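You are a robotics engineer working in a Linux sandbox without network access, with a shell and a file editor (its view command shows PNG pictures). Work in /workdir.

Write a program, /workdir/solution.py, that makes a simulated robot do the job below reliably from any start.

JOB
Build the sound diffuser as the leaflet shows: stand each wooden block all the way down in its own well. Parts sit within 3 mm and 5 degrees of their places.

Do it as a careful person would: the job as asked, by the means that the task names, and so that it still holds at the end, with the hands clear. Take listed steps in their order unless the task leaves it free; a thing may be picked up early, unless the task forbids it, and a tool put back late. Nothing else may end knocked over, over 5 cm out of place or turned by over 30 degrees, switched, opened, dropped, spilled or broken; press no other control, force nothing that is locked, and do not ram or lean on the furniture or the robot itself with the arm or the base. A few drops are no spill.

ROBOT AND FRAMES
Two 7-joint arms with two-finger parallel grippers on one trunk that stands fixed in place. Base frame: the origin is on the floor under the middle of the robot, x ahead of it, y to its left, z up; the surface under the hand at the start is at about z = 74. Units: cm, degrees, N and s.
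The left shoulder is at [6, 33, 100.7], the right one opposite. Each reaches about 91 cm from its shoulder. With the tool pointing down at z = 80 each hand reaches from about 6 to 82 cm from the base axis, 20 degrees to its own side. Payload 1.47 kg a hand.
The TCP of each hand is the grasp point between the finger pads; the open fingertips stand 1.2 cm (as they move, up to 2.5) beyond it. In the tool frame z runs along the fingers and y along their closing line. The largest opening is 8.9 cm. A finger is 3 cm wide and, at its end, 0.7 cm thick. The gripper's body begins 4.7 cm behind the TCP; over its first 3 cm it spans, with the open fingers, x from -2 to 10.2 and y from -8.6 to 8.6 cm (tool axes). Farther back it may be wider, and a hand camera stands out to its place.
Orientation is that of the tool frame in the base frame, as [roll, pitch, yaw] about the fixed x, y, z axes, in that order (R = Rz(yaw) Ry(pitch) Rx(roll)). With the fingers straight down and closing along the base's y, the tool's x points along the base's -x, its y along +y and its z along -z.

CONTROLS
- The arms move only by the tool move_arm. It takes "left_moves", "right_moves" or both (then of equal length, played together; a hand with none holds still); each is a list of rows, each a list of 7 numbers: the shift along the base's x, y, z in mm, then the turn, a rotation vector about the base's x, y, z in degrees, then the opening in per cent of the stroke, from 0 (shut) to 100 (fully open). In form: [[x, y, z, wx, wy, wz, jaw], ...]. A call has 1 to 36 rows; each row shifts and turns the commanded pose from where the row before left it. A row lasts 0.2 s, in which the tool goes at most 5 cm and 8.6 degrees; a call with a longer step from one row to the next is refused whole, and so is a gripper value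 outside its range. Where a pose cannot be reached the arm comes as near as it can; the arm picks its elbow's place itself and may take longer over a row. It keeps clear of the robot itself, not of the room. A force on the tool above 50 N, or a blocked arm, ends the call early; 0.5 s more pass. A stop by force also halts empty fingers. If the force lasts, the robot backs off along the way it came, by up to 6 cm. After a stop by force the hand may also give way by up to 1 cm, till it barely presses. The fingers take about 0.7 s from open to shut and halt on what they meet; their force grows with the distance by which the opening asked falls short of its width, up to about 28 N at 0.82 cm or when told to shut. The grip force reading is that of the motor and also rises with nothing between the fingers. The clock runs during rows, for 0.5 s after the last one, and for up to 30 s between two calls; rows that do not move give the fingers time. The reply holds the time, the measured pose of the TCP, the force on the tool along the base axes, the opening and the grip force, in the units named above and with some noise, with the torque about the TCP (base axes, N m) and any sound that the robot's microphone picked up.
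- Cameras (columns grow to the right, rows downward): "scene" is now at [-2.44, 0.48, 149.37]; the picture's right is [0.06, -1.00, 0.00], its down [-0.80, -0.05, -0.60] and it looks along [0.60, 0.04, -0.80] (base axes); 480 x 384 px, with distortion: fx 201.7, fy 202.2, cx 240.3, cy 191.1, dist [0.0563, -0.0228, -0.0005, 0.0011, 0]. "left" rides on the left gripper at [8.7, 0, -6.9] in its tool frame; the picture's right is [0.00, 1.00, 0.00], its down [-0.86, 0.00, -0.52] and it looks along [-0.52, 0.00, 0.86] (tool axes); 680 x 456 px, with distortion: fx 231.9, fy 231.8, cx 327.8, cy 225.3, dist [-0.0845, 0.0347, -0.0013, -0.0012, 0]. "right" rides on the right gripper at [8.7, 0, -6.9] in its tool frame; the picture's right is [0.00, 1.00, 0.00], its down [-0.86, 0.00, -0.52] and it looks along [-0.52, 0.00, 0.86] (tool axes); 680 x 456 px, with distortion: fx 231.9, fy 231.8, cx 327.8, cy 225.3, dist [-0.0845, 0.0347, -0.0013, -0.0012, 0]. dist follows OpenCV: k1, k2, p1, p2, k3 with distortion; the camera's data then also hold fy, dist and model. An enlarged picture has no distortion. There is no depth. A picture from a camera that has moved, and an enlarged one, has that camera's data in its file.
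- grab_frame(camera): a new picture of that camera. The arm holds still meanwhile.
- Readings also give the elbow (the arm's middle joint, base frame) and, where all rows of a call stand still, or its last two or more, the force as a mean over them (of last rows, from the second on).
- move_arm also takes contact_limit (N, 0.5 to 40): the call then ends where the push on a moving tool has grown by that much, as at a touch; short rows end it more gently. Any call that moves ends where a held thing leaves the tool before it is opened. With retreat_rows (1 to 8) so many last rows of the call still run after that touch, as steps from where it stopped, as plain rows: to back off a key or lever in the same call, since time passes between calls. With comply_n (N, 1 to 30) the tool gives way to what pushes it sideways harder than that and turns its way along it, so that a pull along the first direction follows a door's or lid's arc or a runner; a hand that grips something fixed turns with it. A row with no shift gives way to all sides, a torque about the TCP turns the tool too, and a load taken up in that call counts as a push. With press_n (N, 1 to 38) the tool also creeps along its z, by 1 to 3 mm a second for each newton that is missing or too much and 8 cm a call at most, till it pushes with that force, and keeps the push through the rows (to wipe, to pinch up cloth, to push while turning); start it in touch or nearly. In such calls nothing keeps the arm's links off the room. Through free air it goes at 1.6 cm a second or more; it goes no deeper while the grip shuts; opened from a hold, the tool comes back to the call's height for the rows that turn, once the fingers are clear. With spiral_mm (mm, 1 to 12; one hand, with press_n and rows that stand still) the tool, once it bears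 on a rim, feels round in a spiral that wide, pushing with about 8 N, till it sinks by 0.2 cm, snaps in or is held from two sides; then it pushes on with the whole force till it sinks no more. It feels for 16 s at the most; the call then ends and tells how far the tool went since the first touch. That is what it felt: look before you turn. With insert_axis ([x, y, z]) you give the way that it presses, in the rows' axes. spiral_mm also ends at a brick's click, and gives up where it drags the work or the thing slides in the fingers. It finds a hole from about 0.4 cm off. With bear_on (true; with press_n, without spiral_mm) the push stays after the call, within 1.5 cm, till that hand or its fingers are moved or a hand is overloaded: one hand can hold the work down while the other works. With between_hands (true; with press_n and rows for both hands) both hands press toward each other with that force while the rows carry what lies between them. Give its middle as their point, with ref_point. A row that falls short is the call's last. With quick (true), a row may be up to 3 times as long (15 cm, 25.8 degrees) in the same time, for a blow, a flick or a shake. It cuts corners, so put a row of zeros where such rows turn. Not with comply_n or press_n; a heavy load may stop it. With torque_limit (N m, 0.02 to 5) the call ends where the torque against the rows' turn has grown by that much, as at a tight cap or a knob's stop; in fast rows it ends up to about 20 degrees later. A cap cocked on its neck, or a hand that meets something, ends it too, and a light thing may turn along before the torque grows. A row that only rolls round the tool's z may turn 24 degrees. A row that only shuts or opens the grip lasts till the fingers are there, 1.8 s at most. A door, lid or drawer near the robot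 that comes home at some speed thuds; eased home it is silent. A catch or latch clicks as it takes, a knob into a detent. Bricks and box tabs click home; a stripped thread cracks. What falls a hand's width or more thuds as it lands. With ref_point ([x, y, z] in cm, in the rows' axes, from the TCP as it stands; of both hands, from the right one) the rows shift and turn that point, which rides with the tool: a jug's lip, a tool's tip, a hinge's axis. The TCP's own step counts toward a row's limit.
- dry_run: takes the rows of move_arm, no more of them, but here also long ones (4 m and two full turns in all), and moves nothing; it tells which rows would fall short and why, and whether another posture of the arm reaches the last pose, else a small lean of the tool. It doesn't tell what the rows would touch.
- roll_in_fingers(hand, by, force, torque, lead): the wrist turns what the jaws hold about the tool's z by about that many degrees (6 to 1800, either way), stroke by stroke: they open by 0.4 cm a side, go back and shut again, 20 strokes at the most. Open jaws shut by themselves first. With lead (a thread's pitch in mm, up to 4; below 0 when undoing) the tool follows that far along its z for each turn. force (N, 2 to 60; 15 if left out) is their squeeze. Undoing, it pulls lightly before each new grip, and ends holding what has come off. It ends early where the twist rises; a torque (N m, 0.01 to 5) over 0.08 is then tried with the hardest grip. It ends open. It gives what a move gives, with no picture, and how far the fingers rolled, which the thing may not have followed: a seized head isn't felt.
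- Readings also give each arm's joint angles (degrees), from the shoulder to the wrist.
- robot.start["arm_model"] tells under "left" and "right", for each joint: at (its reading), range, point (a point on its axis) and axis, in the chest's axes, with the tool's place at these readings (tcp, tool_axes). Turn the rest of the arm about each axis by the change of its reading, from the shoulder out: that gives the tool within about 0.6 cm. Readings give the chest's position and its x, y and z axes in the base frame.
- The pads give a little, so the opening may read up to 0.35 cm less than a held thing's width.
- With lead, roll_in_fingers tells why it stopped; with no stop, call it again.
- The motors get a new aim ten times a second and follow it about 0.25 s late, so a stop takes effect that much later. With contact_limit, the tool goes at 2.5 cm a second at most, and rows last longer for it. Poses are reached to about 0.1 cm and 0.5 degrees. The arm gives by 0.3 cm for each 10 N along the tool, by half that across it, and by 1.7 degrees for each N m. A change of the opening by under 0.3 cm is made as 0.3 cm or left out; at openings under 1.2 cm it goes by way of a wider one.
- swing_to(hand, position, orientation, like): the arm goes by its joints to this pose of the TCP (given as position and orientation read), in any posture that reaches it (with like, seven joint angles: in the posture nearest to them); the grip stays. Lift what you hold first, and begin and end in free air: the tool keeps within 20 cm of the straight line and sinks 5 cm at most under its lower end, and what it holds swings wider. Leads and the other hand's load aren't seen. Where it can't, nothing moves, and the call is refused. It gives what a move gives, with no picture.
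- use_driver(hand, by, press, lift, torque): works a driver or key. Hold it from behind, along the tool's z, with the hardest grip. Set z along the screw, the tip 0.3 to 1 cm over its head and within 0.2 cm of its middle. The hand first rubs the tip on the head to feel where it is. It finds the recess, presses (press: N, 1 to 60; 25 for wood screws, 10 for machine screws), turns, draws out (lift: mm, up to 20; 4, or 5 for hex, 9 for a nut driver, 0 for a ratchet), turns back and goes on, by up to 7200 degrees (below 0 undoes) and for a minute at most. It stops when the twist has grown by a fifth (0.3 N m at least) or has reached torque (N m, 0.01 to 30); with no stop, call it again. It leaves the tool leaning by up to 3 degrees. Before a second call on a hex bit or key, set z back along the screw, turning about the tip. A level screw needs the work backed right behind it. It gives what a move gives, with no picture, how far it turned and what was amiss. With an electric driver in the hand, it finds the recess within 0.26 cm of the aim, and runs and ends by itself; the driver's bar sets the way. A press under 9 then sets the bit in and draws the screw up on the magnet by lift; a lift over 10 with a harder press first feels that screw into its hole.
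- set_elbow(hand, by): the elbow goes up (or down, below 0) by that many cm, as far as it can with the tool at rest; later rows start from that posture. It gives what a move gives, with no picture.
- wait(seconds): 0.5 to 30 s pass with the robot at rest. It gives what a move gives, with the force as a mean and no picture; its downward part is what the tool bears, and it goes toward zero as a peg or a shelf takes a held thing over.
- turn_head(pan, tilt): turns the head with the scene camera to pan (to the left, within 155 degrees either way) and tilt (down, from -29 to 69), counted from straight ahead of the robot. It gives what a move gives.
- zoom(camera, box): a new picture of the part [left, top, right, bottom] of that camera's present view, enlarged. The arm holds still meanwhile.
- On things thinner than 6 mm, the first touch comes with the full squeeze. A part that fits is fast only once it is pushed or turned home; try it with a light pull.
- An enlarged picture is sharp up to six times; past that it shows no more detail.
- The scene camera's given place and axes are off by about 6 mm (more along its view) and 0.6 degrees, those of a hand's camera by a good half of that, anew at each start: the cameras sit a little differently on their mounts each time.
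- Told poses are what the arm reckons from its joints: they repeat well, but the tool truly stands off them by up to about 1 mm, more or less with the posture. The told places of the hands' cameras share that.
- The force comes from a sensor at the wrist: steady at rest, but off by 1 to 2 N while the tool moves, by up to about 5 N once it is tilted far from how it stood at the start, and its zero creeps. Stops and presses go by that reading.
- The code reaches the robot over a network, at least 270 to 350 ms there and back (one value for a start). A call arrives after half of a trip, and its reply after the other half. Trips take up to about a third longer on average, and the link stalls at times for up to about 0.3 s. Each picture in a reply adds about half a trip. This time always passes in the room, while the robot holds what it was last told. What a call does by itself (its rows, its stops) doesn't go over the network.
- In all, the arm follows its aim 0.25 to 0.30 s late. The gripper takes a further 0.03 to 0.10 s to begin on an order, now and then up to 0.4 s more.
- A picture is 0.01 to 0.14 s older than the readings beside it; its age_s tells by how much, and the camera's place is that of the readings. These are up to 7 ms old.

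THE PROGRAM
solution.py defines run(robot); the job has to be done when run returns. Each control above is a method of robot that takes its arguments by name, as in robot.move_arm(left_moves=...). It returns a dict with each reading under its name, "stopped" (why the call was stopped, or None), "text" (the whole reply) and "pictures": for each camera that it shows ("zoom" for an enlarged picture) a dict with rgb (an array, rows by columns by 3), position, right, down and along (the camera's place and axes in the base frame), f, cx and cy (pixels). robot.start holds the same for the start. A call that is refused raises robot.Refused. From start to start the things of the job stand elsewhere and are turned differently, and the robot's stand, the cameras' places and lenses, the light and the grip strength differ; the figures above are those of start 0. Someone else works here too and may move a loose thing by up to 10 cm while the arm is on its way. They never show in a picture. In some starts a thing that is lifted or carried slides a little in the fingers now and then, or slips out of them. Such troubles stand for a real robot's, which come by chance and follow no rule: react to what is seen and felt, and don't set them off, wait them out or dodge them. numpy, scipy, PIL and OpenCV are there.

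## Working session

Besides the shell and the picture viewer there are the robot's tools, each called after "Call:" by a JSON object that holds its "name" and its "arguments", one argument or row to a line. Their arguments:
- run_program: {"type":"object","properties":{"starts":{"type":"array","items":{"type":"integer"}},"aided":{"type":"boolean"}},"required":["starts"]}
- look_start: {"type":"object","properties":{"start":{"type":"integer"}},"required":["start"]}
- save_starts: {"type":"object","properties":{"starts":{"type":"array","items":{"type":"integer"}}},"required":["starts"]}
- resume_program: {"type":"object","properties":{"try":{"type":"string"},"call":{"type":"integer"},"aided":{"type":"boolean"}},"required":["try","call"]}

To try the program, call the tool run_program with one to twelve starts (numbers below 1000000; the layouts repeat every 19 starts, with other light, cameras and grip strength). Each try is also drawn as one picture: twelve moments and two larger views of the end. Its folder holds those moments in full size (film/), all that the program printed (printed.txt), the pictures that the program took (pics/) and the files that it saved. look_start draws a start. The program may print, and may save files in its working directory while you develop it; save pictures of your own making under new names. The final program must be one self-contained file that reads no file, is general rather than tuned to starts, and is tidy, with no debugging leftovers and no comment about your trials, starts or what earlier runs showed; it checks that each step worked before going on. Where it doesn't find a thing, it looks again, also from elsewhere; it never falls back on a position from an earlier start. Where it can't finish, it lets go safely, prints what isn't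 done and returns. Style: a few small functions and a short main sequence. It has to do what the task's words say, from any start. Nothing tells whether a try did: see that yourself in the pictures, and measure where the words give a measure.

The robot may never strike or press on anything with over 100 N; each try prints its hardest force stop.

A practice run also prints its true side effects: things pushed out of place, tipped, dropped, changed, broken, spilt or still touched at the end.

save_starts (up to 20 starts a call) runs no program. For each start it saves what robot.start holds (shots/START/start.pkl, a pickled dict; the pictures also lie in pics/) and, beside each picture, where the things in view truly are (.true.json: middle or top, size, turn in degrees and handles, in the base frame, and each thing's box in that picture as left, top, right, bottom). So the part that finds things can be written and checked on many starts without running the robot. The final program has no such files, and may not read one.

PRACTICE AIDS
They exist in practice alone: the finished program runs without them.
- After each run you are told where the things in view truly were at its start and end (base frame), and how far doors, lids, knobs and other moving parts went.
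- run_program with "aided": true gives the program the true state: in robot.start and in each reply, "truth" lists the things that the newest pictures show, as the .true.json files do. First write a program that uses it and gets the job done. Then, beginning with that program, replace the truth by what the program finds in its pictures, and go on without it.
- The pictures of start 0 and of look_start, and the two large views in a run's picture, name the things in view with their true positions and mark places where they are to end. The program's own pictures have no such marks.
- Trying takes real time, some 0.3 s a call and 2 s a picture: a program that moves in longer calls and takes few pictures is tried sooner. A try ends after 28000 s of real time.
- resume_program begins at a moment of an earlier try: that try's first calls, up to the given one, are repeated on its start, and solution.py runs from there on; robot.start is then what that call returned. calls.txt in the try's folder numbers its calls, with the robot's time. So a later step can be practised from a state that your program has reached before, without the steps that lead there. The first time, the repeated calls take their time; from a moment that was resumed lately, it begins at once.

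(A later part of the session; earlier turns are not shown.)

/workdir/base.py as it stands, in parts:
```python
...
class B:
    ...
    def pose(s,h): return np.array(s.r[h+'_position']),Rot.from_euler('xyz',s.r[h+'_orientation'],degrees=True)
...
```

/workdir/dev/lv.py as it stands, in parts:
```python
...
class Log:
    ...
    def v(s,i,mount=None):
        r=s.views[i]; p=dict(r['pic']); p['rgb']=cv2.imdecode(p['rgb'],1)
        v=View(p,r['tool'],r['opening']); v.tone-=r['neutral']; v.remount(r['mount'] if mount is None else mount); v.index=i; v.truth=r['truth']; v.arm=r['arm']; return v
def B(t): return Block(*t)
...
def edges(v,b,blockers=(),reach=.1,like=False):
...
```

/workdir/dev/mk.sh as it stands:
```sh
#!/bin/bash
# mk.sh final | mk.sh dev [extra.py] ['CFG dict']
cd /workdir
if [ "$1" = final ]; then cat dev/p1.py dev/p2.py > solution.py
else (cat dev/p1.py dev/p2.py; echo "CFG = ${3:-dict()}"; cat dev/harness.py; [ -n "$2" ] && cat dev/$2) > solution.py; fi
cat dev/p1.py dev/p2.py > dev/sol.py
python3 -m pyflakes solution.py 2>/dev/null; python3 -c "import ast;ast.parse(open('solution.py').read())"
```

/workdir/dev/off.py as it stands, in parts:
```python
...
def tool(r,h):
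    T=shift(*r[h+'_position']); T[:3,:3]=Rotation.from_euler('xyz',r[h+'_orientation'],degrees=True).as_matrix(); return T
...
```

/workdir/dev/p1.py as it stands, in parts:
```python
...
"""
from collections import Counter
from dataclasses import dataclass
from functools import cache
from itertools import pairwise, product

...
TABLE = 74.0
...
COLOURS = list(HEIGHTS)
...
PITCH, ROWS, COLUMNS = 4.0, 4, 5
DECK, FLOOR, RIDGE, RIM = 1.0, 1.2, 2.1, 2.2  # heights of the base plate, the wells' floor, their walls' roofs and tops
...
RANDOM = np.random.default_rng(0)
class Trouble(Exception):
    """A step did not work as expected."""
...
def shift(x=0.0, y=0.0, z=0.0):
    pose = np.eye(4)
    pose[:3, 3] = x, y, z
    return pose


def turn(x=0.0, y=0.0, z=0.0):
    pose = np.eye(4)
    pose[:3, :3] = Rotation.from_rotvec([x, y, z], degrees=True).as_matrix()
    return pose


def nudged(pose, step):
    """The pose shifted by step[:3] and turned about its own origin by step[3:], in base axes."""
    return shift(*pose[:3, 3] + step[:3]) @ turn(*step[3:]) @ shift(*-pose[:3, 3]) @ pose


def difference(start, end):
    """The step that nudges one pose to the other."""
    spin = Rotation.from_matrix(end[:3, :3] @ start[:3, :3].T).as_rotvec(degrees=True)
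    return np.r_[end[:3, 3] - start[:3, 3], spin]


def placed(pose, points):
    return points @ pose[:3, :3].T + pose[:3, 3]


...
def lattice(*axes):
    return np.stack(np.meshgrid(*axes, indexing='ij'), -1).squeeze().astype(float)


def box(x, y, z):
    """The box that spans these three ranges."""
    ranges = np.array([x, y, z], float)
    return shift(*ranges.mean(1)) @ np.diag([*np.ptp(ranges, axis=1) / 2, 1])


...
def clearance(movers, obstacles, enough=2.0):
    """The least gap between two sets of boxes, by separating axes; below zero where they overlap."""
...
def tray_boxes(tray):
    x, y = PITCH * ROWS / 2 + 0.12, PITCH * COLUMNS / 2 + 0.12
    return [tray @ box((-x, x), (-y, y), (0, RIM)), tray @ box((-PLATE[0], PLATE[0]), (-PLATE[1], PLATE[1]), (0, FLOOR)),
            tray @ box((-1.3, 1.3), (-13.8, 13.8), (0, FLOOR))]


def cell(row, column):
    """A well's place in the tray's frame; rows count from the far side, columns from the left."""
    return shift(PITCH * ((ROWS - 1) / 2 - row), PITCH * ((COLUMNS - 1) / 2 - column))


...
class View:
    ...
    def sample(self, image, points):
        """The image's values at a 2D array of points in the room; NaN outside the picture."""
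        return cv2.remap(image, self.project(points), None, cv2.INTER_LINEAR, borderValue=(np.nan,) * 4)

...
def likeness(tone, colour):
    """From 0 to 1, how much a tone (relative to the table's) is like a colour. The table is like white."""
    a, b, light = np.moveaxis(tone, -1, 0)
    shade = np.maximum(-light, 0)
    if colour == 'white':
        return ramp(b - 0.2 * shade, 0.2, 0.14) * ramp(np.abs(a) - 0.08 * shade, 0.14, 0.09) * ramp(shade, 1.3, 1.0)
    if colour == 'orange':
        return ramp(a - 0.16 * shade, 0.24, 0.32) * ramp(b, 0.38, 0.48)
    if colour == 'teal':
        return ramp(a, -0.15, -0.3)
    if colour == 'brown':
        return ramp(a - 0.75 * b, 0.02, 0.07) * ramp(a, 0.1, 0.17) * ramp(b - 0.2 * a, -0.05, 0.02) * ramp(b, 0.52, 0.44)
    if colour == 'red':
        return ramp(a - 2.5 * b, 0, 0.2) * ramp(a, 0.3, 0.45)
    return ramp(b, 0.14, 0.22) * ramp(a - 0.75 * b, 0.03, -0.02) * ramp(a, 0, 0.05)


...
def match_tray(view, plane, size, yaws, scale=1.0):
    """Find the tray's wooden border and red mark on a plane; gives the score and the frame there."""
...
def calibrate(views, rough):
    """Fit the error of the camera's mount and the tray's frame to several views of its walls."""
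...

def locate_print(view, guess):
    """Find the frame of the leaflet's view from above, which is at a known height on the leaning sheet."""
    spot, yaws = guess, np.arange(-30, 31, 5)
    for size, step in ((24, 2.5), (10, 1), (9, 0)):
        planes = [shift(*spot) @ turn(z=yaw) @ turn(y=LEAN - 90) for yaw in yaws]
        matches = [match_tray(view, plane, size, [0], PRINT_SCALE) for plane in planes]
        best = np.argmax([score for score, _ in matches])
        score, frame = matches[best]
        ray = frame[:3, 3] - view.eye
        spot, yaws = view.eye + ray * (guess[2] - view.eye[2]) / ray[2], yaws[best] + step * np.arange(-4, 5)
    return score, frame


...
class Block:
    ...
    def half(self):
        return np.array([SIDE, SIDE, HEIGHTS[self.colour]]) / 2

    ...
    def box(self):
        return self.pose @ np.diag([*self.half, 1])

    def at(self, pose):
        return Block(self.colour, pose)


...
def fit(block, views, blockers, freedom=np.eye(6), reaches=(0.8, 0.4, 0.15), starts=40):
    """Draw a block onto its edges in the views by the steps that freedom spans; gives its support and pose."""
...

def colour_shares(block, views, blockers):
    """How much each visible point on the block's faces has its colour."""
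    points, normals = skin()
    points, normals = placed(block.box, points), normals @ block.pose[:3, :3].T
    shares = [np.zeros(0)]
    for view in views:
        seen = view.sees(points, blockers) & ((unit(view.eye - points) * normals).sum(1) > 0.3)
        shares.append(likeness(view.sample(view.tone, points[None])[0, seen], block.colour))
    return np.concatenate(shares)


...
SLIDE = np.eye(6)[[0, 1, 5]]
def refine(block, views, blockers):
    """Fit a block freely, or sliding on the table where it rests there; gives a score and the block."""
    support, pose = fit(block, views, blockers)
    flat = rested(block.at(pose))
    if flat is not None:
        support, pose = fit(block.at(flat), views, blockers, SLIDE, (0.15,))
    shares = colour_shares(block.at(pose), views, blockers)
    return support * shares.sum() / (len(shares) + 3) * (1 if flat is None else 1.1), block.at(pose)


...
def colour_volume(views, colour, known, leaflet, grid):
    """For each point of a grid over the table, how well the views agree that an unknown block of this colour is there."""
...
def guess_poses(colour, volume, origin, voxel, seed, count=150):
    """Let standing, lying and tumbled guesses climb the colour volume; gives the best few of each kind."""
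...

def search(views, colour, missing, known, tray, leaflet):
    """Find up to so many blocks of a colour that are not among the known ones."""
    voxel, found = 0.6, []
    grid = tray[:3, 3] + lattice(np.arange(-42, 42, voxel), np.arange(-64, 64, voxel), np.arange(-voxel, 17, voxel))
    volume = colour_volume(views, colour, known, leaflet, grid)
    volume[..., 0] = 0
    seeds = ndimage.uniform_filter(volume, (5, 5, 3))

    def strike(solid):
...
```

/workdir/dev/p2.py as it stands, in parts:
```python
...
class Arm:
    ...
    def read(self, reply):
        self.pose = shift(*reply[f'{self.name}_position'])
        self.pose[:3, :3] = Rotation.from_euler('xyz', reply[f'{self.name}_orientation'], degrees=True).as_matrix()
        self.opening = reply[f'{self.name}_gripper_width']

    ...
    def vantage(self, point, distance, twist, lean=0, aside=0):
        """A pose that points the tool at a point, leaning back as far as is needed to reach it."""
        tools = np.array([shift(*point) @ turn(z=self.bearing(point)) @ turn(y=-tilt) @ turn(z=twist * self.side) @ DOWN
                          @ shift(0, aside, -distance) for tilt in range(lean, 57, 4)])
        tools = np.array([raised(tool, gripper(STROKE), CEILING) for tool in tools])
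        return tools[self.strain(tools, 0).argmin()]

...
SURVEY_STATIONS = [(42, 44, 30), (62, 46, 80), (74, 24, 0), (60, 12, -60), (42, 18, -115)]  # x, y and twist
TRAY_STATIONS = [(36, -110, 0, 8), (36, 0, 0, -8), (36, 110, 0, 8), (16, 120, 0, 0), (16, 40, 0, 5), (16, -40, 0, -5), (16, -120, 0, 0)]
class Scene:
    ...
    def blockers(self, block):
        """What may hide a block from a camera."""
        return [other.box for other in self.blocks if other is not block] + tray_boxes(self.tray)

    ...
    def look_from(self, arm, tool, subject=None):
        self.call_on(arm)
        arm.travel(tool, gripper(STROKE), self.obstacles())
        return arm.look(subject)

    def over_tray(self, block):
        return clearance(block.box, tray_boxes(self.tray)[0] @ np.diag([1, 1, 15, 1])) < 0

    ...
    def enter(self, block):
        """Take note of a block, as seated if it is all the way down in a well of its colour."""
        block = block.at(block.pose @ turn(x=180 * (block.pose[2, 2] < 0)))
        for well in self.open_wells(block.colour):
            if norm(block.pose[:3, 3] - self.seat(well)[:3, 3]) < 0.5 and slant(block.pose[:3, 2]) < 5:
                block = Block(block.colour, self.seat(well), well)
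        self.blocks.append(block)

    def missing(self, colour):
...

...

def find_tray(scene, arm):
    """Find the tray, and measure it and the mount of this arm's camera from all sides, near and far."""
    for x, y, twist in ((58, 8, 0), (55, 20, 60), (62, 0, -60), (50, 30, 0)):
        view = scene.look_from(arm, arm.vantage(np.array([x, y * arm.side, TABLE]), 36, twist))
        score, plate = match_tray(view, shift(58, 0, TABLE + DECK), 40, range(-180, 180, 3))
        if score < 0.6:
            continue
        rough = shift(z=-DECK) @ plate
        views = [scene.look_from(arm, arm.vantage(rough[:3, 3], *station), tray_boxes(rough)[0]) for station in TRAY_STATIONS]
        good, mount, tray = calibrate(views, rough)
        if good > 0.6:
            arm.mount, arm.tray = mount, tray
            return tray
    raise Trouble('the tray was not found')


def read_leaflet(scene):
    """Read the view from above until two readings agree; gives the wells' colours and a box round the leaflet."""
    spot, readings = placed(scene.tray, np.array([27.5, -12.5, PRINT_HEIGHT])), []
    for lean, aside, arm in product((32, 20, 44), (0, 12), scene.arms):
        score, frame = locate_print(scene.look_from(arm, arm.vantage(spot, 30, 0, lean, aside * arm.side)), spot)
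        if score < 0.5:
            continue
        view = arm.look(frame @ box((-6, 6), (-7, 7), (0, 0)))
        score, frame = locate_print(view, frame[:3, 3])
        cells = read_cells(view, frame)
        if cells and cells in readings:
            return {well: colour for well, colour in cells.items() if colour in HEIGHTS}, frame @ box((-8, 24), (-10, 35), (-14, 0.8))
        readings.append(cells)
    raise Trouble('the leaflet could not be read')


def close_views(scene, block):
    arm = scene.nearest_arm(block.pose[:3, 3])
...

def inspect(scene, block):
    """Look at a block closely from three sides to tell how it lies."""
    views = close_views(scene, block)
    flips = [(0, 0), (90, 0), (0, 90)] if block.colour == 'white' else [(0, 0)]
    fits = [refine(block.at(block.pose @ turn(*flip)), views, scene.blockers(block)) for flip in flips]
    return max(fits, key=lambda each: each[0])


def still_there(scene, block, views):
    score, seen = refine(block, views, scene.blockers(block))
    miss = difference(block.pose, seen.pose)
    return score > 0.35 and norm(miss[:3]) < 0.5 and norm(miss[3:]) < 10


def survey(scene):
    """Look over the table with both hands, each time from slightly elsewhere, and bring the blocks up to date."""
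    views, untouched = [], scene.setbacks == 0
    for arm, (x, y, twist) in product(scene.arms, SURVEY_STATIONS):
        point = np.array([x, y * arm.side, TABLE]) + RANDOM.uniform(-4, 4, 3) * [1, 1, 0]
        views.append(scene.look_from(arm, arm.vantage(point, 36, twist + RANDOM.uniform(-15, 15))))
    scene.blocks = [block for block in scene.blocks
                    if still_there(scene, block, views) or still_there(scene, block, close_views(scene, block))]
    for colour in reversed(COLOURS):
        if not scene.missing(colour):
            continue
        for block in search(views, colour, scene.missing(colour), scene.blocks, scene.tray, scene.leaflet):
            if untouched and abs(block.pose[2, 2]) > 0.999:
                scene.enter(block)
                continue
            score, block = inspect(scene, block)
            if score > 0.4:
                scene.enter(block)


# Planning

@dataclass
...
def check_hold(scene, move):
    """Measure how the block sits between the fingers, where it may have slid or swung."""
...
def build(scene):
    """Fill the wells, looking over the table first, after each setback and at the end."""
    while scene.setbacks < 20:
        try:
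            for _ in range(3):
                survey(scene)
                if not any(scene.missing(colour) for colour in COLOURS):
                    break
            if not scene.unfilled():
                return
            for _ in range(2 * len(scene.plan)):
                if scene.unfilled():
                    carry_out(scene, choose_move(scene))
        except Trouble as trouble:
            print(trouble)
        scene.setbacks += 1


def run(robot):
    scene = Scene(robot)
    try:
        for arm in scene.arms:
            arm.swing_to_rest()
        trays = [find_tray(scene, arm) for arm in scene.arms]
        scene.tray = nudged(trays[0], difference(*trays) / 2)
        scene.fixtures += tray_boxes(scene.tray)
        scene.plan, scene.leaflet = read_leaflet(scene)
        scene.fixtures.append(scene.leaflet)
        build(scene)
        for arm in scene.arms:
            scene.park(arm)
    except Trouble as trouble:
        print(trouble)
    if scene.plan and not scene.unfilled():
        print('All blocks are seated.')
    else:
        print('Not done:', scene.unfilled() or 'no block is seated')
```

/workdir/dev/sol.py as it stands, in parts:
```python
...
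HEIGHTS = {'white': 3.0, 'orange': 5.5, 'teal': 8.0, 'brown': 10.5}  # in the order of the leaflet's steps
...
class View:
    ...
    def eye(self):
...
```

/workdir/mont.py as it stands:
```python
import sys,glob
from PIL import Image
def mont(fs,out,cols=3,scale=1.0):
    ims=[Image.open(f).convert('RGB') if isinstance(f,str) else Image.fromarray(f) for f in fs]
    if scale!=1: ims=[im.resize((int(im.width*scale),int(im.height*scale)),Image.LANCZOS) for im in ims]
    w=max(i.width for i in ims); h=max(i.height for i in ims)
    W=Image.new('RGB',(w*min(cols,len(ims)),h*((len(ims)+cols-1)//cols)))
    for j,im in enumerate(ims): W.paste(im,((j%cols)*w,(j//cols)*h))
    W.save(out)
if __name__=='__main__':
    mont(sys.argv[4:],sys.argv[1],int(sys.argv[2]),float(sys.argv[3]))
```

View /tmp/m.png

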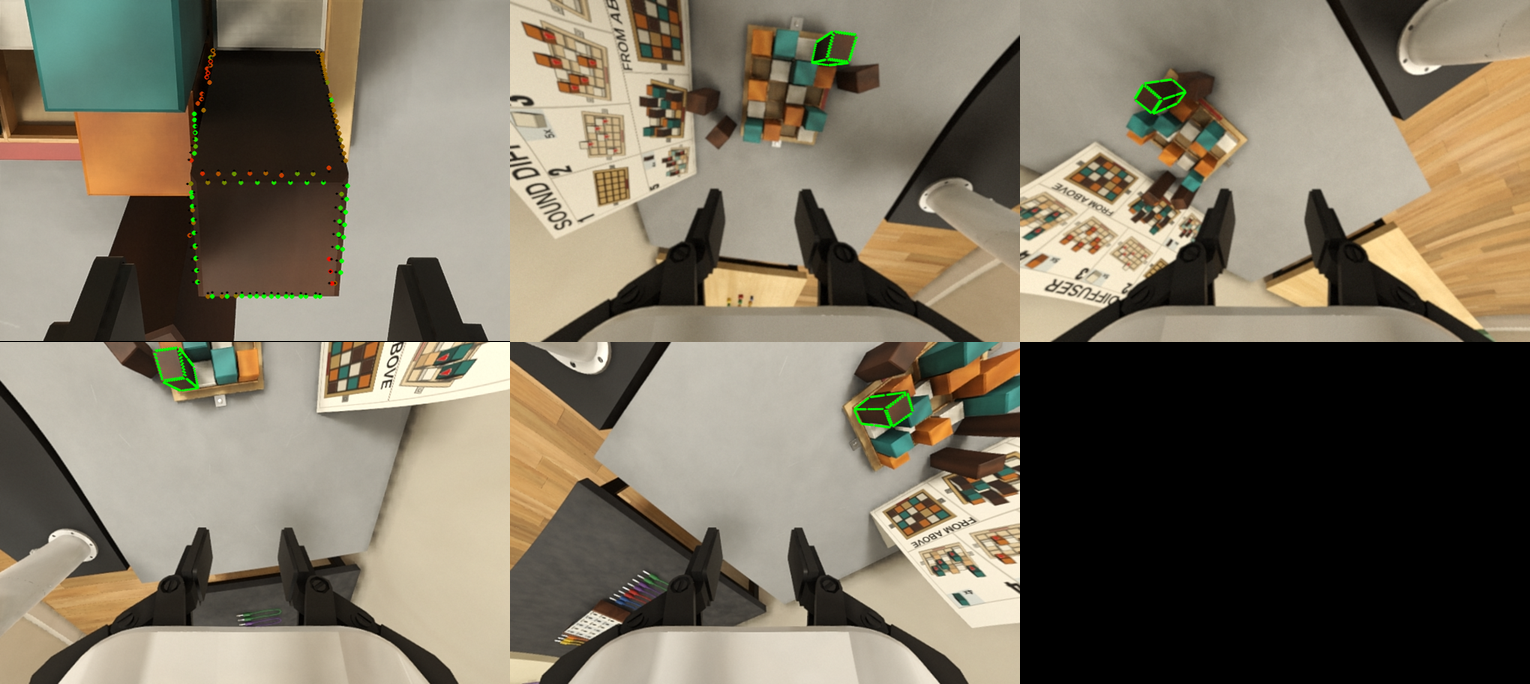

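```bash
cd /workdir && cat > solution.py <<'E'
def run(robot):
    print(robot.start['text'][:1100])
E
```

```text
(no output)
```

Call:
{"name": "resume_program", "arguments": {
  "try": "012_start30",
  "call": 345
}}

```text
start 30: the program ran to its end; ended at 900 s after 0 calls; force stops 0; side effects: dif white1 is still touched; picture: runs/013_start30/film.png
truly, at the start (base frame, cm): white diffuser block middle [66.2, -25.0, 75.5], turned -92.0 degrees; white diffuser block middle [76.2, 8.1, 75.5], turned -11.0 degrees; white diffuser block middle [69.1, 30.3, 75.5], turned -72.0 degrees; white diffuser block middle [55.2, 32.5, 75.5], turned -9.0 degrees; white diffuser block middle [46.7, -36.6, 75.5], turned 107.0 degrees; orange diffuser block middle [62.0, -40.6, 76.7], turned -55.0 degrees; orange diffuser block middle [70.5, -6.0, 76.7], turned -101.0 degrees; orange diffuser block middle [69.5, -41.3, 76.7], turned -35.0 degrees; orange diffuser block middle [54.9, 14.3, 76.7], turned -72.0 degrees; orange diffuser block middle [81.0, 25.1, 76.7], turned 139.0 degrees; teal diffuser block middle [45.6, 15.0, 78.0], turned -8.0 degrees; teal diffuser block middle [71.7, 1.9, 78.0], turned -3.0 degrees; teal diffuser block middle [79.8, -31.5, 78.0], turned 178.0 degrees; teal diffuser block middle [45.2, -7.5, 78.0], turned 83.0 degrees; brown diffuser block middle [55.2, -21.7, 79.2], turned 26.0 degrees; brown diffuser block middle [63.1, 24.0, 79.2], turned 103.0 degrees
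truly, at the end (base frame, cm): white diffuser block middle [60.6, -7.9, 81.2], turned -90.0 degrees; white diffuser block middle [76.2, 8.1, 75.5], turned -11.0 degrees; white diffuser block middle [64.0, -0.1, 76.7], turned -90.0 degrees; white diffuser block middle [52.0, 4.0, 76.7], turned 0.0 degrees; white diffuser block middle [60.8, -5.2, 78.0], turned 90.0 degrees; orange diffuser block middle [62.0, -40.6, 76.7], turned -55.0 degrees; orange diffuser block middle [70.5, -6.0, 76.7], turned -101.0 degrees; orange diffuser block middle [69.5, -41.3, 76.7], turned -35.0 degrees; orange diffuser block middle [54.9, 14.3, 76.7], turned -72.0 degrees; orange diffuser block middle [81.0, 25.1, 76.7], turned 139.0 degrees; teal diffuser block middle [45.6, 15.0, 78.0], turned -8.0 degrees; teal diffuser block middle [71.7, 1.9, 78.0], turned -3.0 degrees; teal diffuser block middle [79.8, -31.5, 78.0], turned 178.0 degrees; teal diffuser block middle [45.2, -7.5, 78.0], turned 83.0 degrees; brown diffuser block middle [55.2, -21.7, 79.2], turned 26.0 degrees; brown diffuser block middle [63.1, 24.0, 79.2], turned 103.0 degrees
t: 899.8
left_position: [27.96, 50.01, 114.06]
left_orientation: [179.9, -0.2, 0.1]
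left_contact_force: [1.1, 0.0, 0.5]
left_mean force: [1.1, -0.07, 0.52]
left_wrist_torque: [0.0, 0.17, 0.0]
left_gripper_width: 4.99
left_grasp_force: 0.0
left_joint angles: [-27.0, -36.6, -6.6, 120.2, -3.8, 96.1, -32.6]
left_elbow: [-6.12, 27.51, 127.31]
right_position: [60.41, -7.96, 82.79]
right_orientation: [-179.4, -1.0, -0.4]
right_contact_force: [1.0, -0.5, 12.3]
right_mean force: [0.9, -2.98, 12.8]
right_wrist_torque: [0.17, -0.01, -0.03]
right_gripper_width: 3.6
right_grasp_force: 20.8
right_joint angles: [0.5, 36.4, 29.5, 95.2, -21.4, 52.9, 38.3]
right_elbow: [27.02, -30.18, 121.62]
right joints allow a turn about the tool's z of: [180.0, -230.0]
chest position: [-0.01, 0.01, 100.69]
chest axes: [[1.0, 0.0, 0.0002], [0.0, 1.0, 0.0], [-0.0002, 0.0, 1.0]]
head pan, tilt: [-1.4, 51.5]
```

```bash
cd /workdir && sed -i 's/return ramp(b, 0.14, 0.22) \* ramp(a - 0.75/return ramp(b, 0.12, 0.18) * ramp(a - 0.75/' dev/p1.py && dev/mk.sh dev && cat > dev/t_still.py <<'E'
import sys,os; sys.path.insert(0,'/workdir/dev')
from lv import *
from multiprocessing import Pool
def meas(b,V,bl):
    s,p=fit(b,V,bl,SLIDE,(0.3,0.15),8); sh=colour_shares(b.at(p),V,bl)
    return s,sh.sum()/(len(sh)+1),norm(p[:3,3]-b.pose[:3,3]),len(sh)
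def one(d):
    L=Log(d+'/log.pkl'); out=[]; st=int(d.split('start')[1])
    if not L.events: return out
    final=[B(t) for t in L.blocks]; mv=[e for e in L.events if e[0]=='move'][0]; loose=[B(t) for t in mv[5]]
    first=[L.v(i) for i in [e for e in L.events if e[0]=='search'][0][1]]
    last=[L.v(i) for i in [e for e in L.events if e[0]=='still' and len(e[1])==10][-1][1]]
    T=tray_boxes(L.tray)
    for b in loose:
        out.append((st,b.colour,'far loose',1,*meas(b,first,[o.box for o in loose if o is not b]+T)))
        out.append((st,b.colour,'far loose',0,*meas(b,last,[o.box for o in final]+T)))
    for b in final:
        out.append((st,b.colour,'far seat',1,*meas(b,last,[o.box for o in final if o is not b]+T)))
        out.append((st,b.colour,'far seat',0,*meas(b,first,[o.box for o in loose]+T)))
    for e in L.events:
        if e[0]=='still' and len(e[1])==1 and st not in (30,31):
            b=B(e[2][0]); V=[L.v(e[1][0])]; bl=[B(t).box for t in e[3]]+T
            out.append((st,b.colour,'post',1,*meas(b,V,bl)))
            out.append((st,b.colour,'post',0,*meas(b.at(shift(z=-.8)@b.pose),V,bl)))
    return out
if __name__=='__main__':
    R=sum(Pool(2).map(one,sorted(glob.glob('/workdir/runs/012_start*'))),[]); pickle.dump(R,open('/tmp/still.pkl','wb'))
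    for kind,c,t in product(('far loose','far seat','post'),COLOURS,(1,0)):
        X=np.array([r[4:] for r in R if r[1:4]==(c,kind,t)]); q=[0,5,50] if t else [50,95,100]
        print(kind,c,t,len(X),'sup',np.percentile(X[:,0],q),'share',np.percentile(X[:,1],q),'prod',np.percentile(X[:,0]*X[:,1],q),'moved',np.percentile(X[:,2],[50,95,100] if t else [0,5,50]))
E
OMP_NUM_THREADS=1 python3 dev/t_still.py
```

```text
far loose white 1 55 sup [0.45 0.49 0.57] share [0.9  0.97 0.99] prod [0.45 0.49 0.57] moved [0.   0.01 0.04]
far loose white 0 55 sup [0.05 0.09 0.12] share [1. 1. 1.] prod [0.05 0.09 0.11] moved [0.04 0.07 0.26]
far loose orange 1 55 sup [0.47 0.5  0.62] share [0.67 0.72 0.79] prod [0.36 0.4  0.48] moved [0.   0.01 0.03]
far loose orange 0 55 sup [0.02 0.04 0.04] share [0. 0. 0.] prod [0. 0. 0.] moved [0.06 0.07 0.22]
far loose teal 1 44 sup [0.46 0.52 0.66] share [0.9  0.91 0.96] prod [0.42 0.49 0.64] moved [0.   0.01 0.02]
far loose teal 0 44 sup [0.02 0.04 0.04] share [0. 0. 0.] prod [0. 0. 0.] moved [0.05 0.09 0.25]
far loose brown 1 44 sup [0.46 0.5  0.64] share [0.86 0.86 0.91] prod [0.43 0.45 0.58] moved [0.   0.01 0.15]
far loose brown 0 44 sup [0.03 0.05 0.05] share [0.   0.03 0.05] prod [0. 0. 0.] moved [0.05 0.08 0.22]
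far seat white 1 55 sup [0.44 0.49 0.58] share [0.54 0.62 0.92] prod [0.24 0.31 0.54] moved [0.07 0.18 0.24]
far seat white 0 55 sup [0.27 0.31 0.34] share [0.03 0.11 0.15] prod [0.01 0.03 0.04] moved [0.03 0.06 0.17]
far seat orange 1 55 sup [0.37 0.43 0.52] share [0.67 0.73 0.83] prod [0.25 0.33 0.43] moved [0.07 0.21 0.28]
far seat orange 0 55 sup [0.11 0.14 0.14] share [0.   0.03 0.05] prod [0.   0.   0.01] moved [0.02 0.08 0.23]
far seat teal 1 44 sup [0.45 0.46 0.57] share [0.84 0.87 0.91] prod [0.39 0.42 0.52] moved [0.06 0.14 0.23]
far seat teal 0 44 sup [0.12 0.14 0.15] share [0.   0.06 0.18] prod [0.   0.01 0.02] moved [0.04 0.08 0.19]
far seat brown 1 44 sup [0.4  0.42 0.54] share [0.75 0.82 0.86] prod [0.3  0.35 0.46] moved [0.07 0.14 0.23]
far seat brown 0 44 sup [0.1  0.14 0.14] share [0.02 0.09 0.15] prod [0.   0.01 0.02] moved [0.01 0.04 0.17]
post white 1 46 sup [0.62 0.67 0.74] share [0.55 0.56 0.66] prod [0.37 0.4  0.48] moved [0.06 0.12 0.16]
post white 0 46 sup [0.37 0.5  0.56] share [0.67 0.96 0.96] prod [0.26 0.46 0.53] moved [0.03 0.06 0.15]
post orange 1 45 sup [0.66 0.67 0.74] share [0.83 0.86 0.97] prod [0.55 0.64 0.72] moved [0.06 0.13 0.14]
post orange 0 45 sup [0.31 0.44 0.48] share [0.97 0.97 0.97] prod [0.3  0.43 0.47] moved [0.01 0.04 0.15]
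post teal 1 38 sup [0.6  0.66 0.74] share [0.8  0.8  0.92] prod [0.51 0.57 0.66] moved [0.07 0.16 0.26]
post teal 0 38 sup [0.32 0.41 0.57] share [0.94 0.97 0.97] prod [0.3  0.39 0.54] moved [0.01 0.03 0.12]
post brown 1 36 sup [0.51 0.59 0.71] share [0.79 0.82 0.96] prod [0.41 0.5  0.68] moved [0.08 0.11 0.13]
post brown 0 36 sup [0.34 0.4  0.42] share [0.96 0.96 0.97] prod [0.32 0.38 0.39] moved [0.01 0.02 0.07]
```

```bash
cd /workdir && python3 - <<'E'
p=open('dev/p1.py').read()
def sub(a,b):
    global p
    assert p.count(a)==1,(p.count(a),a); p=p.replace(a,b)
a=p.index('def search(')
p=p[:a]+'''def search(views, colour, known, tray, leaflet):
    """Yield scores and blocks of a colour that may lie on the table, the likeliest first. The known may grow meanwhile."""
    voxel = 0.6
    grid = tray[:3, 3] + lattice(np.arange(-42, 42, voxel), np.arange(-64, 64, voxel), np.arange(-voxel, 17, voxel))
    volume = colour_volume(views, colour, known, leaflet, grid)
    volume[..., 0] = 0
    seeds, struck = ndimage.uniform_filter(volume, (5, 5, 3)), 0

    def strike(solid):
        seeds[(np.abs(placed(inv(solid), grid)) < 1).all(-1)] = 0

    while True:
        for other in known[struck:]:
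            strike(other.pose @ np.diag([*other.half + (1.2 if other.colour == colour else 0.3), 1]))
        seed, struck = grid.reshape(-1, 3)[seeds.argmax()], len(known)
        if seeds.max() < 0.45:
            return
        others, best = [other.box for other in known], (0, None)
        for pose in guess_poses(colour, volume, grid[0, 0, 0], voxel, seed):
            score, block = refine(Block(colour, pose), views, others + tray_boxes(tray))
            if score > best[0] and clearance(block.box, others + [leaflet]) > -1:
                best = score, block
            if best[0] > 0.5:
                break
        strike(shift(*seed) @ box((-2, 2), (-2, 2), (-3, 3)))
        yield best
'''
sub('''def locate_print(view, guess):''','''def red_mark(views, tray):
    """How much of the red mark the views show where this frame of the tray expects it."""
    points = placed(tray, lattice([-8.8], np.linspace(-3, 3, 7), [DECK]))[None]
    return np.nansum([likeness(view.sample(view.tone, points), 'red') for view in views])


def locate_print(view, guess):''')
open('dev/p1.py','w').write(p)

p=open('dev/p2.py').read()
a,b=p.index('def find_tray('),p.index('def read_leaflet(')
p=p[:a]+'''def measure_tray(scene, arm, rough):
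    """Measure the tray and the mount of this arm's camera from all sides, near and far; gives whether that worked."""
    views = [scene.look_from(arm, arm.vantage(rough[:3, 3], *station), tray_boxes(rough)[0]) for station in TRAY_STATIONS]
    good, mount, tray = calibrate(views, rough)
    if good > 0.6:
        arm.mount, arm.tray = mount, max(tray, tray @ turn(z=180), key=lambda frame: red_mark(views, frame))
    return good > 0.6


def find_tray(scene):
    """Gives the mean of the tray's frames as the two arms measure it."""
    for (x, y, twist), arm in product(((58, 6, 0), (55, 16, 60), (62, -4, -60), (50, 24, 0)), scene.arms):
        view = scene.look_from(arm, arm.vantage(np.array([x, y * arm.side, TABLE]), 36, twist))
        score, plate = match_tray(view, shift(58, 0, TABLE + DECK), 40, range(-180, 180, 3))
        if score > 0.55 and all(measure_tray(scene, each, shift(z=-DECK) @ plate) for each in scene.arms):
            left, right = (each.tray for each in scene.arms)
            return nudged(left, difference(left, right) / 2)
    raise Trouble('the tray was not found')


'''+p[b:]
a,b=p.index('def inspect('),p.index('# Planning')
p=p[:a]+'''def inspect(scene, block):
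    """Look at a block closely from three sides to tell how it lies; it may also have dropped into the nearest well."""
    views, guesses = close_views(scene, block), [block.pose]
    if scene.over_tray(block):
        wells = [scene.tray @ cell(*well) @ shift(z=FLOOR + block.half[2]) for well in product(range(ROWS), range(COLUMNS))]
        guesses.append(min(wells, key=lambda pose: norm(pose[:3, 3] - block.pose[:3, 3])))
    flips = [(0, 0), (90, 0), (0, 90)] if block.colour == 'white' else [(0, 0)]
    fits = [refine(block.at(guess @ turn(*flip)), views, scene.blockers(block)) for guess, flip in product(guesses, flips)]
    return max(fits, key=lambda each: each[0])


def still_there(scene, block, views):
    support, pose = fit(block, views, scene.blockers(block), SLIDE, (0.3, 0.15), 8)
    return support > 0.35 and colour_share(block.at(pose), views, scene.blockers(block)) > 0.45


def survey(scene, demand):
    """Look over the table with both hands, each time from slightly elsewhere, and bring the blocks up to date."""
    views = []
    for arm, (x, y, twist) in product(scene.arms, SURVEY_STATIONS):
        point = np.array([x, y * arm.side, TABLE]) + RANDOM.uniform(-4, 4, 3) * [1, 1, 0]
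        views.append(scene.look_from(arm, arm.vantage(point, 36, twist + RANDOM.uniform(-15, 15))))
    scene.blocks = [block for block in scene.blocks
                    if still_there(scene, block, views) or still_there(scene, block, close_views(scene, block))]
    for colour in filter(scene.missing, reversed(COLOURS)):
        for score, block in islice(search(views, colour, scene.blocks, scene.tray, scene.leaflet), scene.missing(colour) + 3):
            plain = score > 0.35 and not scene.setbacks and abs(block.pose[2, 2]) > 0.9999
            if score > 0.15 and not plain:
                score, block = inspect(scene, block)
            if plain or score > demand:
                scene.enter(block)
            if not scene.missing(colour):
                break


'''+p[b:]
sub('''            for _ in range(3):
                survey(scene)
''','''            for demand in (0.48, 0.4, 0.32):
                survey(scene, demand)
''')
sub('''        trays = [find_tray(scene, arm) for arm in scene.arms]
        scene.tray = nudged(trays[0], difference(*trays) / 2)
''','''        scene.tray = find_tray(scene)
''')
open('dev/p2.py','w').write(p)

p=open('dev/p1.py').read()
sub('from itertools import pairwise, product','from itertools import islice, pairwise, product')
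sub('from collections import Counter\n','')
sub('''def colour_shares(block, views, blockers):
    """How much each visible point on the block's faces has its colour."""''','''def colour_share(block, views, blockers):
    """The share of the block's visible faces that has its colour."""''')
sub('''    shares = [np.zeros(0)]
''','''    shares = [np.zeros(2)]
''')
sub('''    return np.concatenate(shares)
''','''    return np.concatenate(shares).mean()
''')
sub('''    shares = colour_shares(block.at(pose), views, blockers)
    return support * shares.sum() / (len(shares) + 3) * (1 if flat is None else 1.1), block.at(pose)''','''    return support * colour_share(block.at(pose), views, blockers) * (1 if flat is None else 1.1), block.at(pose)''')
open('dev/p1.py','w').write(p)
E
grep -n "Counter" dev/p?.py; sed -n '/^# Handling/,/^def build/p' dev/p2.py | head -5; for k in "  pre " "  hold True"; do cat runs/012_start*/out.txt | grep "$k" | awk -v k="$k" '{print (k=="  pre ")?$5:$6}' | sort -n | awk '{a[NR]=$1} END{for(i=1;i<=14;i++)printf "%s ",a[i]; print "| 10%",a[int(NR*.1)],"med",a[int(NR/2)],NR}'; done; grep -h "  hold" runs/012_start*/out.txt | python3 -c "
import sys,re,numpy as np
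for l in sys.stdin:
    m=re.search(r'hold (\w+) ([\d.]+) \d+ \[(.*?)\]',l); d=np.array(m[3].split(),float)
    if m[1]=='True' and (abs(d[:2]).max()>.45 or abs(d[2])>3.5): print(l.strip()[:150])
" | head -30
```

```text
# Handling

def pick_up(scene, move):
    arm, block, hand = move.arm, move.block, gripper(move.width + PLAY)
    arm.jaw = move.width + PLAY
0.29 0.38 0.48 0.5 0.61 0.62 0.62 0.63 0.64 0.64 0.64 0.66 0.67 0.67 | 10% 0.69 med 0.79 255
0.41 0.43 0.48 0.48 0.48 0.5 0.5 0.51 0.51 0.51 0.52 0.52 0.52 0.53 | 10% 0.63 med 0.74 524
[235 t600 r544]   hold True 0.41 14 [ 0.08 -0.64 -7.89] v 88 togo [ -0.23   0.17 -13.57   5.63  -5.8   -0.1 ] err [ 0.48 -0.01  0.17]
[239 t612 r556]   hold True 0.51 14 [ 0.34 -0.46 -0.45] v 89 togo [-0.19 -0.39 -0.59  0.59 -0.32  0.13] err [0.64 0.35 0.69]
[253 t634 r577]   hold True 0.61 14 [ -1.76   0.41 -40.71] v 93 togo [  1.21   1.09   0.36  28.67 -28.79   0.16] err [-0.86 -0.94 -0.26]
[971 t2433 r1872]   hold True 0.62 14 [0.21 2.09 3.95] v 350 togo [-0.28 -0.09 -4.71  0.1   3.85  0.14] err [0.17 0.34 0.16]
[1313 t3275 r2460]   hold True 0.64 14 [-0.06  0.46  0.73] v 468 togo [-0.05  0.02 -9.35 -0.65  0.4  -0.3 ] err [-1.82 -0.02  9.8 ]
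[1642 t4140 r3042]   hold True 0.78 14 [0.07 0.42 3.63] v 601 togo [  0.28  -0.3  -12.71  -2.69  -2.6    0.21] err [-0.18  0.28  0.06]
[1646 t4151 r3050]   hold True 0.74 14 [-0.29 -0.6  -7.08] v 602 togo [-0.42  0.41 -0.28  5.28  4.82  0.13] err [ 0.31 -0.23  0.13]
[1892 t4747 r3450]   hold True 0.43 14 [ 0.46 -0.21  2.38] v 686 togo [ -0.4   -0.17 -13.09  -0.01   2.18  -0.06] err [ 4.48 -3.58 13.04]
[432 t981 r807]   hold True 0.51 14 [-0.07 -0.35 -3.93] v 132 togo [  0.02   0.1  -10.13  -0.3   -3.63   0.05] err [-20.13 -13.82  11.38]
[485 t1097 r902]   hold True 0.68 14 [ 0.17 -0.74  2.64] v 144 togo [ -0.18   0.16 -13.47  -0.31   2.63  -0.23] err [ 0.05 -0.2   0.72]
[489 t1107 r912]   hold True 0.69 14 [-0.03  0.72 -1.64] v 145 togo [-0.02 -0.09 -0.9   0.1  -1.6  -0.14] err [-0.01 -0.14 -0.05]
[507 t1179 r948]   hold True 0.5 14 [-0.22  0.54  1.88] v 161 togo [ 0.04 -0.04 -9.2   0.1   1.98  0.02] err [-0.11 -0.13 -0.55]
[511 t1189 r957]   hold True 0.59 14 [ 0.42 -0.62 -0.11] v 162 togo [-0.25  0.18 -0.31 -0.1   0.07 -0.03] err [ 0.07 -0.26  0.06]
[147 t367 r349]   hold True 0.73 14 [-0.09  0.46 -0.51] v 52 togo [ 0.12 -0.03 -4.27 -0.2  -0.61  0.25] err [-0.09  0.14  0.07]
[419 t987 r824]   hold True 0.79 14 [  0.26   0.17 -17.89] v 137 togo [ -0.29   0.14  -0.28  -0.35 -16.6    0.4 ] err [0.23 0.07 0.23]
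[422 t992 r829]   hold True 0.69 14 [-0.28  0.16 16.96] v 138 togo [ 0.23 -0.11 -4.54 -0.05 16.76  0.43] err [-0.09  0.13  0.09]
[474 t1114 r923]   hold True 0.95 14 [ -0.41   0.22 -16.35] v 155 togo [  0.38  -0.1    0.15   0.12 -16.32  -0.03] err [-0.44  0.22 -0.2 ]
[477 t1118 r927]   hold True 0.6 14 [ 0.41 -0.23 16.16] v 156 togo [-0.31  0.03 -5.11 -0.02 16.24 -0.05] err [-0.06  0.19  0.06]
[481 t1127 r935]   hold True 0.87 14 [ -0.54   0.33 -15.17] v 157 togo [  0.52   0.13   0.22  -0.08 -15.03  -0.06] err [-0.58 -0.01 -0.27]
[484 t1131 r939]   hold True 0.59 14 [ 0.55 -0.34 15.11] v 158 togo [-0.45 -0.09 -5.18  0.28 14.68 -0.01] err [-0.01  0.1   0.13]
[488 t1140 r947]   hold True 0.68 14 [ -0.54   0.25 -19.97] v 159 togo [  0.5   -0.24   0.16  -0.07 -20.09  -0.06] err [-0.57  0.36 -0.21]
[536 t1253 r1028]   hold True 0.77 14 [ -0.56   0.45 -14.9 ] v 175 togo [  0.54   0.01   0.39   0.09 -14.69   0.16] err [-0.6   0.11 -0.44]
[539 t1258 r1032]   hold True 0.68 14 [ 0.57 -0.5  14.86] v 176 togo [-0.44  0.03 -5.41  0.05 14.87 -0.23] err [-0.02  0.19  0.06]
[543 t1266 r1040]   hold True 0.77 14 [ -0.96   0.54 -13.88] v 177 togo [  0.93   0.04   0.43   0.32 -13.81  -0.01] err [-1.    0.08 -0.48]
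[546 t1271 r1044]   hold True 0.75 14 [ 0.97 -0.52 13.96] v 178 togo [-0.84 -0.08 -5.5  -0.19 14.06  0.13] err [-0.03  0.2   0.05]
[550 t1279 r1051]   hold True 0.8 14 [ -0.02  -0.11 -14.39] v 179 togo [ -0.03   0.23  -0.2    0.23 -14.53  -0.12] err [-0.13 -0.11  0.15]
[661 t1530 r1240]   hold True 0.8 14 [ -0.61   0.35 -13.16] v 215 togo [  0.59  -0.04   0.2    0.24 -13.11  -0.22] err [-0.65  0.16 -0.25]
[664 t1534 r1245]   hold True 0.66 14 [ 0.64 -0.33 13.17] v 216 togo [-0.56 -0.02 -5.22 -0.12 13.16 -0.06] err [-0.1   0.14  0.07]
[668 t1543 r1252]   hold True 0.86 14 [ -1.31   0.76 -14.02] v 217 togo [  1.27   0.2    0.64   0.4  -13.96   0.1 ] err [-1.34 -0.08 -0.69]
[671 t1547 r1256]   hold True 0.72 14 [ 1.29 -0.74 14.08] v 218 togo [-1.07 -0.21 -5.83 -0.09 13.83  0.14] err [-0.09  0.23  0.08]
```

```bash
cd /workdir && grep -l "^\[485 t1097" runs/012_*/out.txt; grep -l "^\[507 t1179" runs/012_*/out.txt;  grep -l "^\[432 t981" runs/012_*/out.txt; dev/mk.sh dev; cat > /tmp/a.py <<'E'
import sys,subprocess; sys.path.insert(0,'/workdir/dev')
from lv import *
ims=[]
for key,i in (('485 t1097',144),('507 t1179',161),('432 t981',132)):
    d=subprocess.getoutput(f'grep -l "^\\[{key}" /workdir/runs/012_*/out.txt').replace('out.txt','log.pkl'); L=Log(d)
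    e=[e for e in L.events if e[0]=='hold' and e[1]==i][0]; v=L.v(i)
    for g in e[3:5]:
        b=Block(e[2],v.tool@inv(g)); im=edges(v,b); ims.append((255*(im/255)**.6).astype(np.uint8)); print(e[2],g[:3,3],fit(b,[v],[],np.eye(6)[:3],(0.15,))[0])
mont([ims[k] for k in (0,2,4,1,3,5)],'/tmp/m.png',3,0.8)
E
python3 /tmp/a.py
```

```text
runs/012_start33/out.txt
runs/012_start40/out.txt
runs/012_start33/out.txt
brown [0.   0.   1.67] 0.6064892326529917
brown [ 0.13 -0.16  0.94] 0.5873514904522107
brown [0.   0.7  5.61] 0.45444625416443885
brown [0.02 0.45 6.21] 0.4941164181650364
brown [0.   0.   5.12] 0.4450137561785154
brown [-0.25  0.1   4.76] 0.5025949133227825
```

View /tmp/m.png

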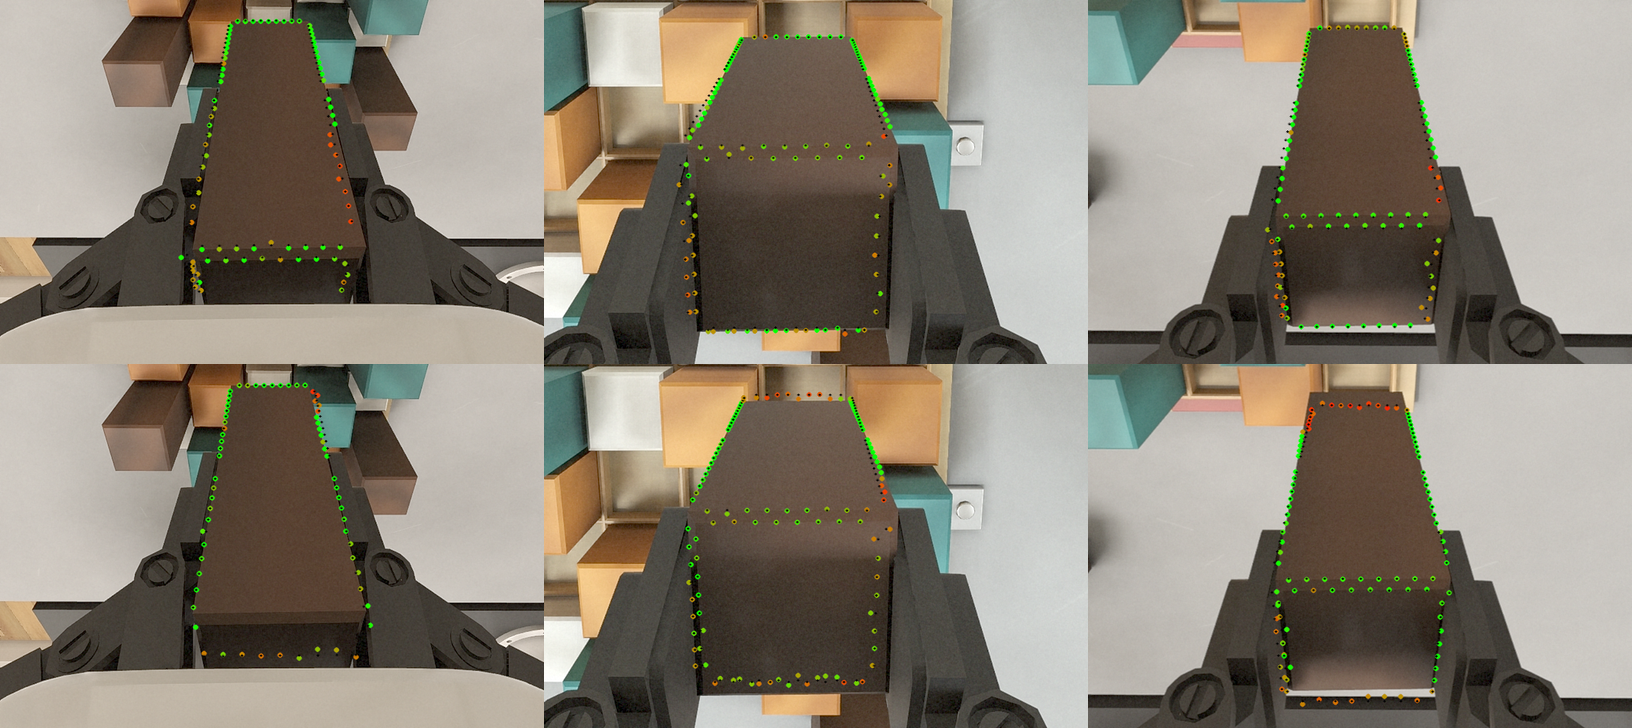

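```bash
cd /workdir && cat > dev/t_hold.py <<'E'
import sys,os,time; sys.path.insert(0,'/workdir/dev')
from lv import *
from multiprocessing import Pool
from types import SimpleNamespace as NS
exec(os.environ.get('PATCH',''))
def one(d):
    L=Log(d+'/log.pkl'); out=[]; st=int(d.split('start')[1]); rng=np.random.default_rng(st); prev=None
    for e in L.events:
        if e[0]=='hold' and prev=='pre' and not (st==30 and e[1]==88) and not(st==31 and e[1]==350):
            v=L.v(e[1]); bl=[B(t).box for t in e[5]]+tray_boxes(L.tray)
            arm=NS(pose=v.tool,look=lambda s:v); scene=NS(blockers=lambda b:bl)
            for kind in (0,1):
                g=e[3]
                if kind: g=inv(shift(rng.normal(0,.15),0,-rng.uniform(.2,1))@shift(z=1.5)@turn(y=rng.choice([0,1])*rng.uniform(-20,20))@shift(z=-1.5)@inv(g))
                m=NS(arm=arm,block=Block(e[2],np.eye(4)),grip=g); ok=sol.check_hold(scene,m)
                foot=shift(z=-np.sign((v.tool@inv(e[3]))[2,2])*HEIGHTS[e[2]]/2)
                out.append((st,e[1],COLOURS.index(e[2]),kind,ok,*difference(inv(e[3])@foot,inv(m.grip)@foot)))
        prev=e[0]
    return out
if __name__=='__main__':
    t=time.time(); R=np.array(sum(Pool(2).map(one,sorted(glob.glob('/workdir/runs/'+os.environ.get('RUN','012')+'_start*'))),[]),float)
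    for k in (0,1):
        for c in range(4):
            X=R[(R[:,2]==c)&(R[:,3]==k)]; bad=(np.abs(X[:,5])>.25)|(np.abs(X[:,7])>.3)|(np.abs(X[:,9])>2)|(X[:,4]==0)
            print(k,COLOURS[c],len(X),'bad',bad.sum(),'mean',X[~bad][:,[5,6,7,9]].mean(0),'sd',X[~bad][:,[5,6,7,9]].std(0),' '.join('%d/%d(%.1f %.1f %.0f)'%tuple(x[[0,1,5,7,9]]) for x in X[bad][:6]))
    print('%.0fs'%(time.time()-t))
E
OMP_NUM_THREADS=1 python3 dev/t_hold.py
```

```text
0 white 59 bad 2 mean [ 0.06  0.01 -0.05  0.09] sd [0.09 0.1  0.06 0.34] 36/89(0.3 -0.1 0) 41/52(-0.1 0.5 -0)
0 orange 67 bad 1 mean [ 0.04  0.01 -0.05 -0.02] sd [0.09 0.09 0.08 0.25] 18/91(0.1 0.4 0)
0 teal 56 bad 0 mean [ 0.04 -0.   -0.04 -0.08] sd [0.09 0.11 0.08 0.25] 
0 brown 53 bad 7 mean [ 0.02 -0.01 -0.05 -0.25] sd [0.09 0.09 0.07 0.38] 30/187(0.5 -0.1 4) 31/601(0.4 0.5 4) 31/682(0.5 -0.1 1) 33/132(-0.4 -0.4 -4) 33/136(0.3 -0.1 0) 40/161(-0.1 0.7 2)
1 white 59 bad 4 mean [ 0.06  0.   -0.05  0.05] sd [0.09 0.1  0.05 0.28] 30/145(-0.0 0.3 1) 30/166(0.1 0.1 3) 36/89(0.3 -0.1 -0) 41/52(-0.1 0.5 -1)
1 orange 67 bad 1 mean [ 0.04  0.01 -0.05 -0.02] sd [0.09 0.09 0.08 0.25] 18/91(0.1 0.4 -0)
1 teal 56 bad 1 mean [ 0.04 -0.01 -0.04 -0.08] sd [0.09 0.11 0.07 0.25] 30/255(0.3 -0.2 1)
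1 brown 53 bad 11 mean [ 0.04 -0.01 -0.05 -0.22] sd [0.1  0.08 0.07 0.34] 30/187(-0.5 -0.3 -3) 31/601(0.3 0.7 4) 31/686(0.7 -0.1 4) 33/132(-0.4 -0.3 -4) 33/136(0.3 -0.1 0) 33/144(-0.1 -0.0 -2)
94s
```

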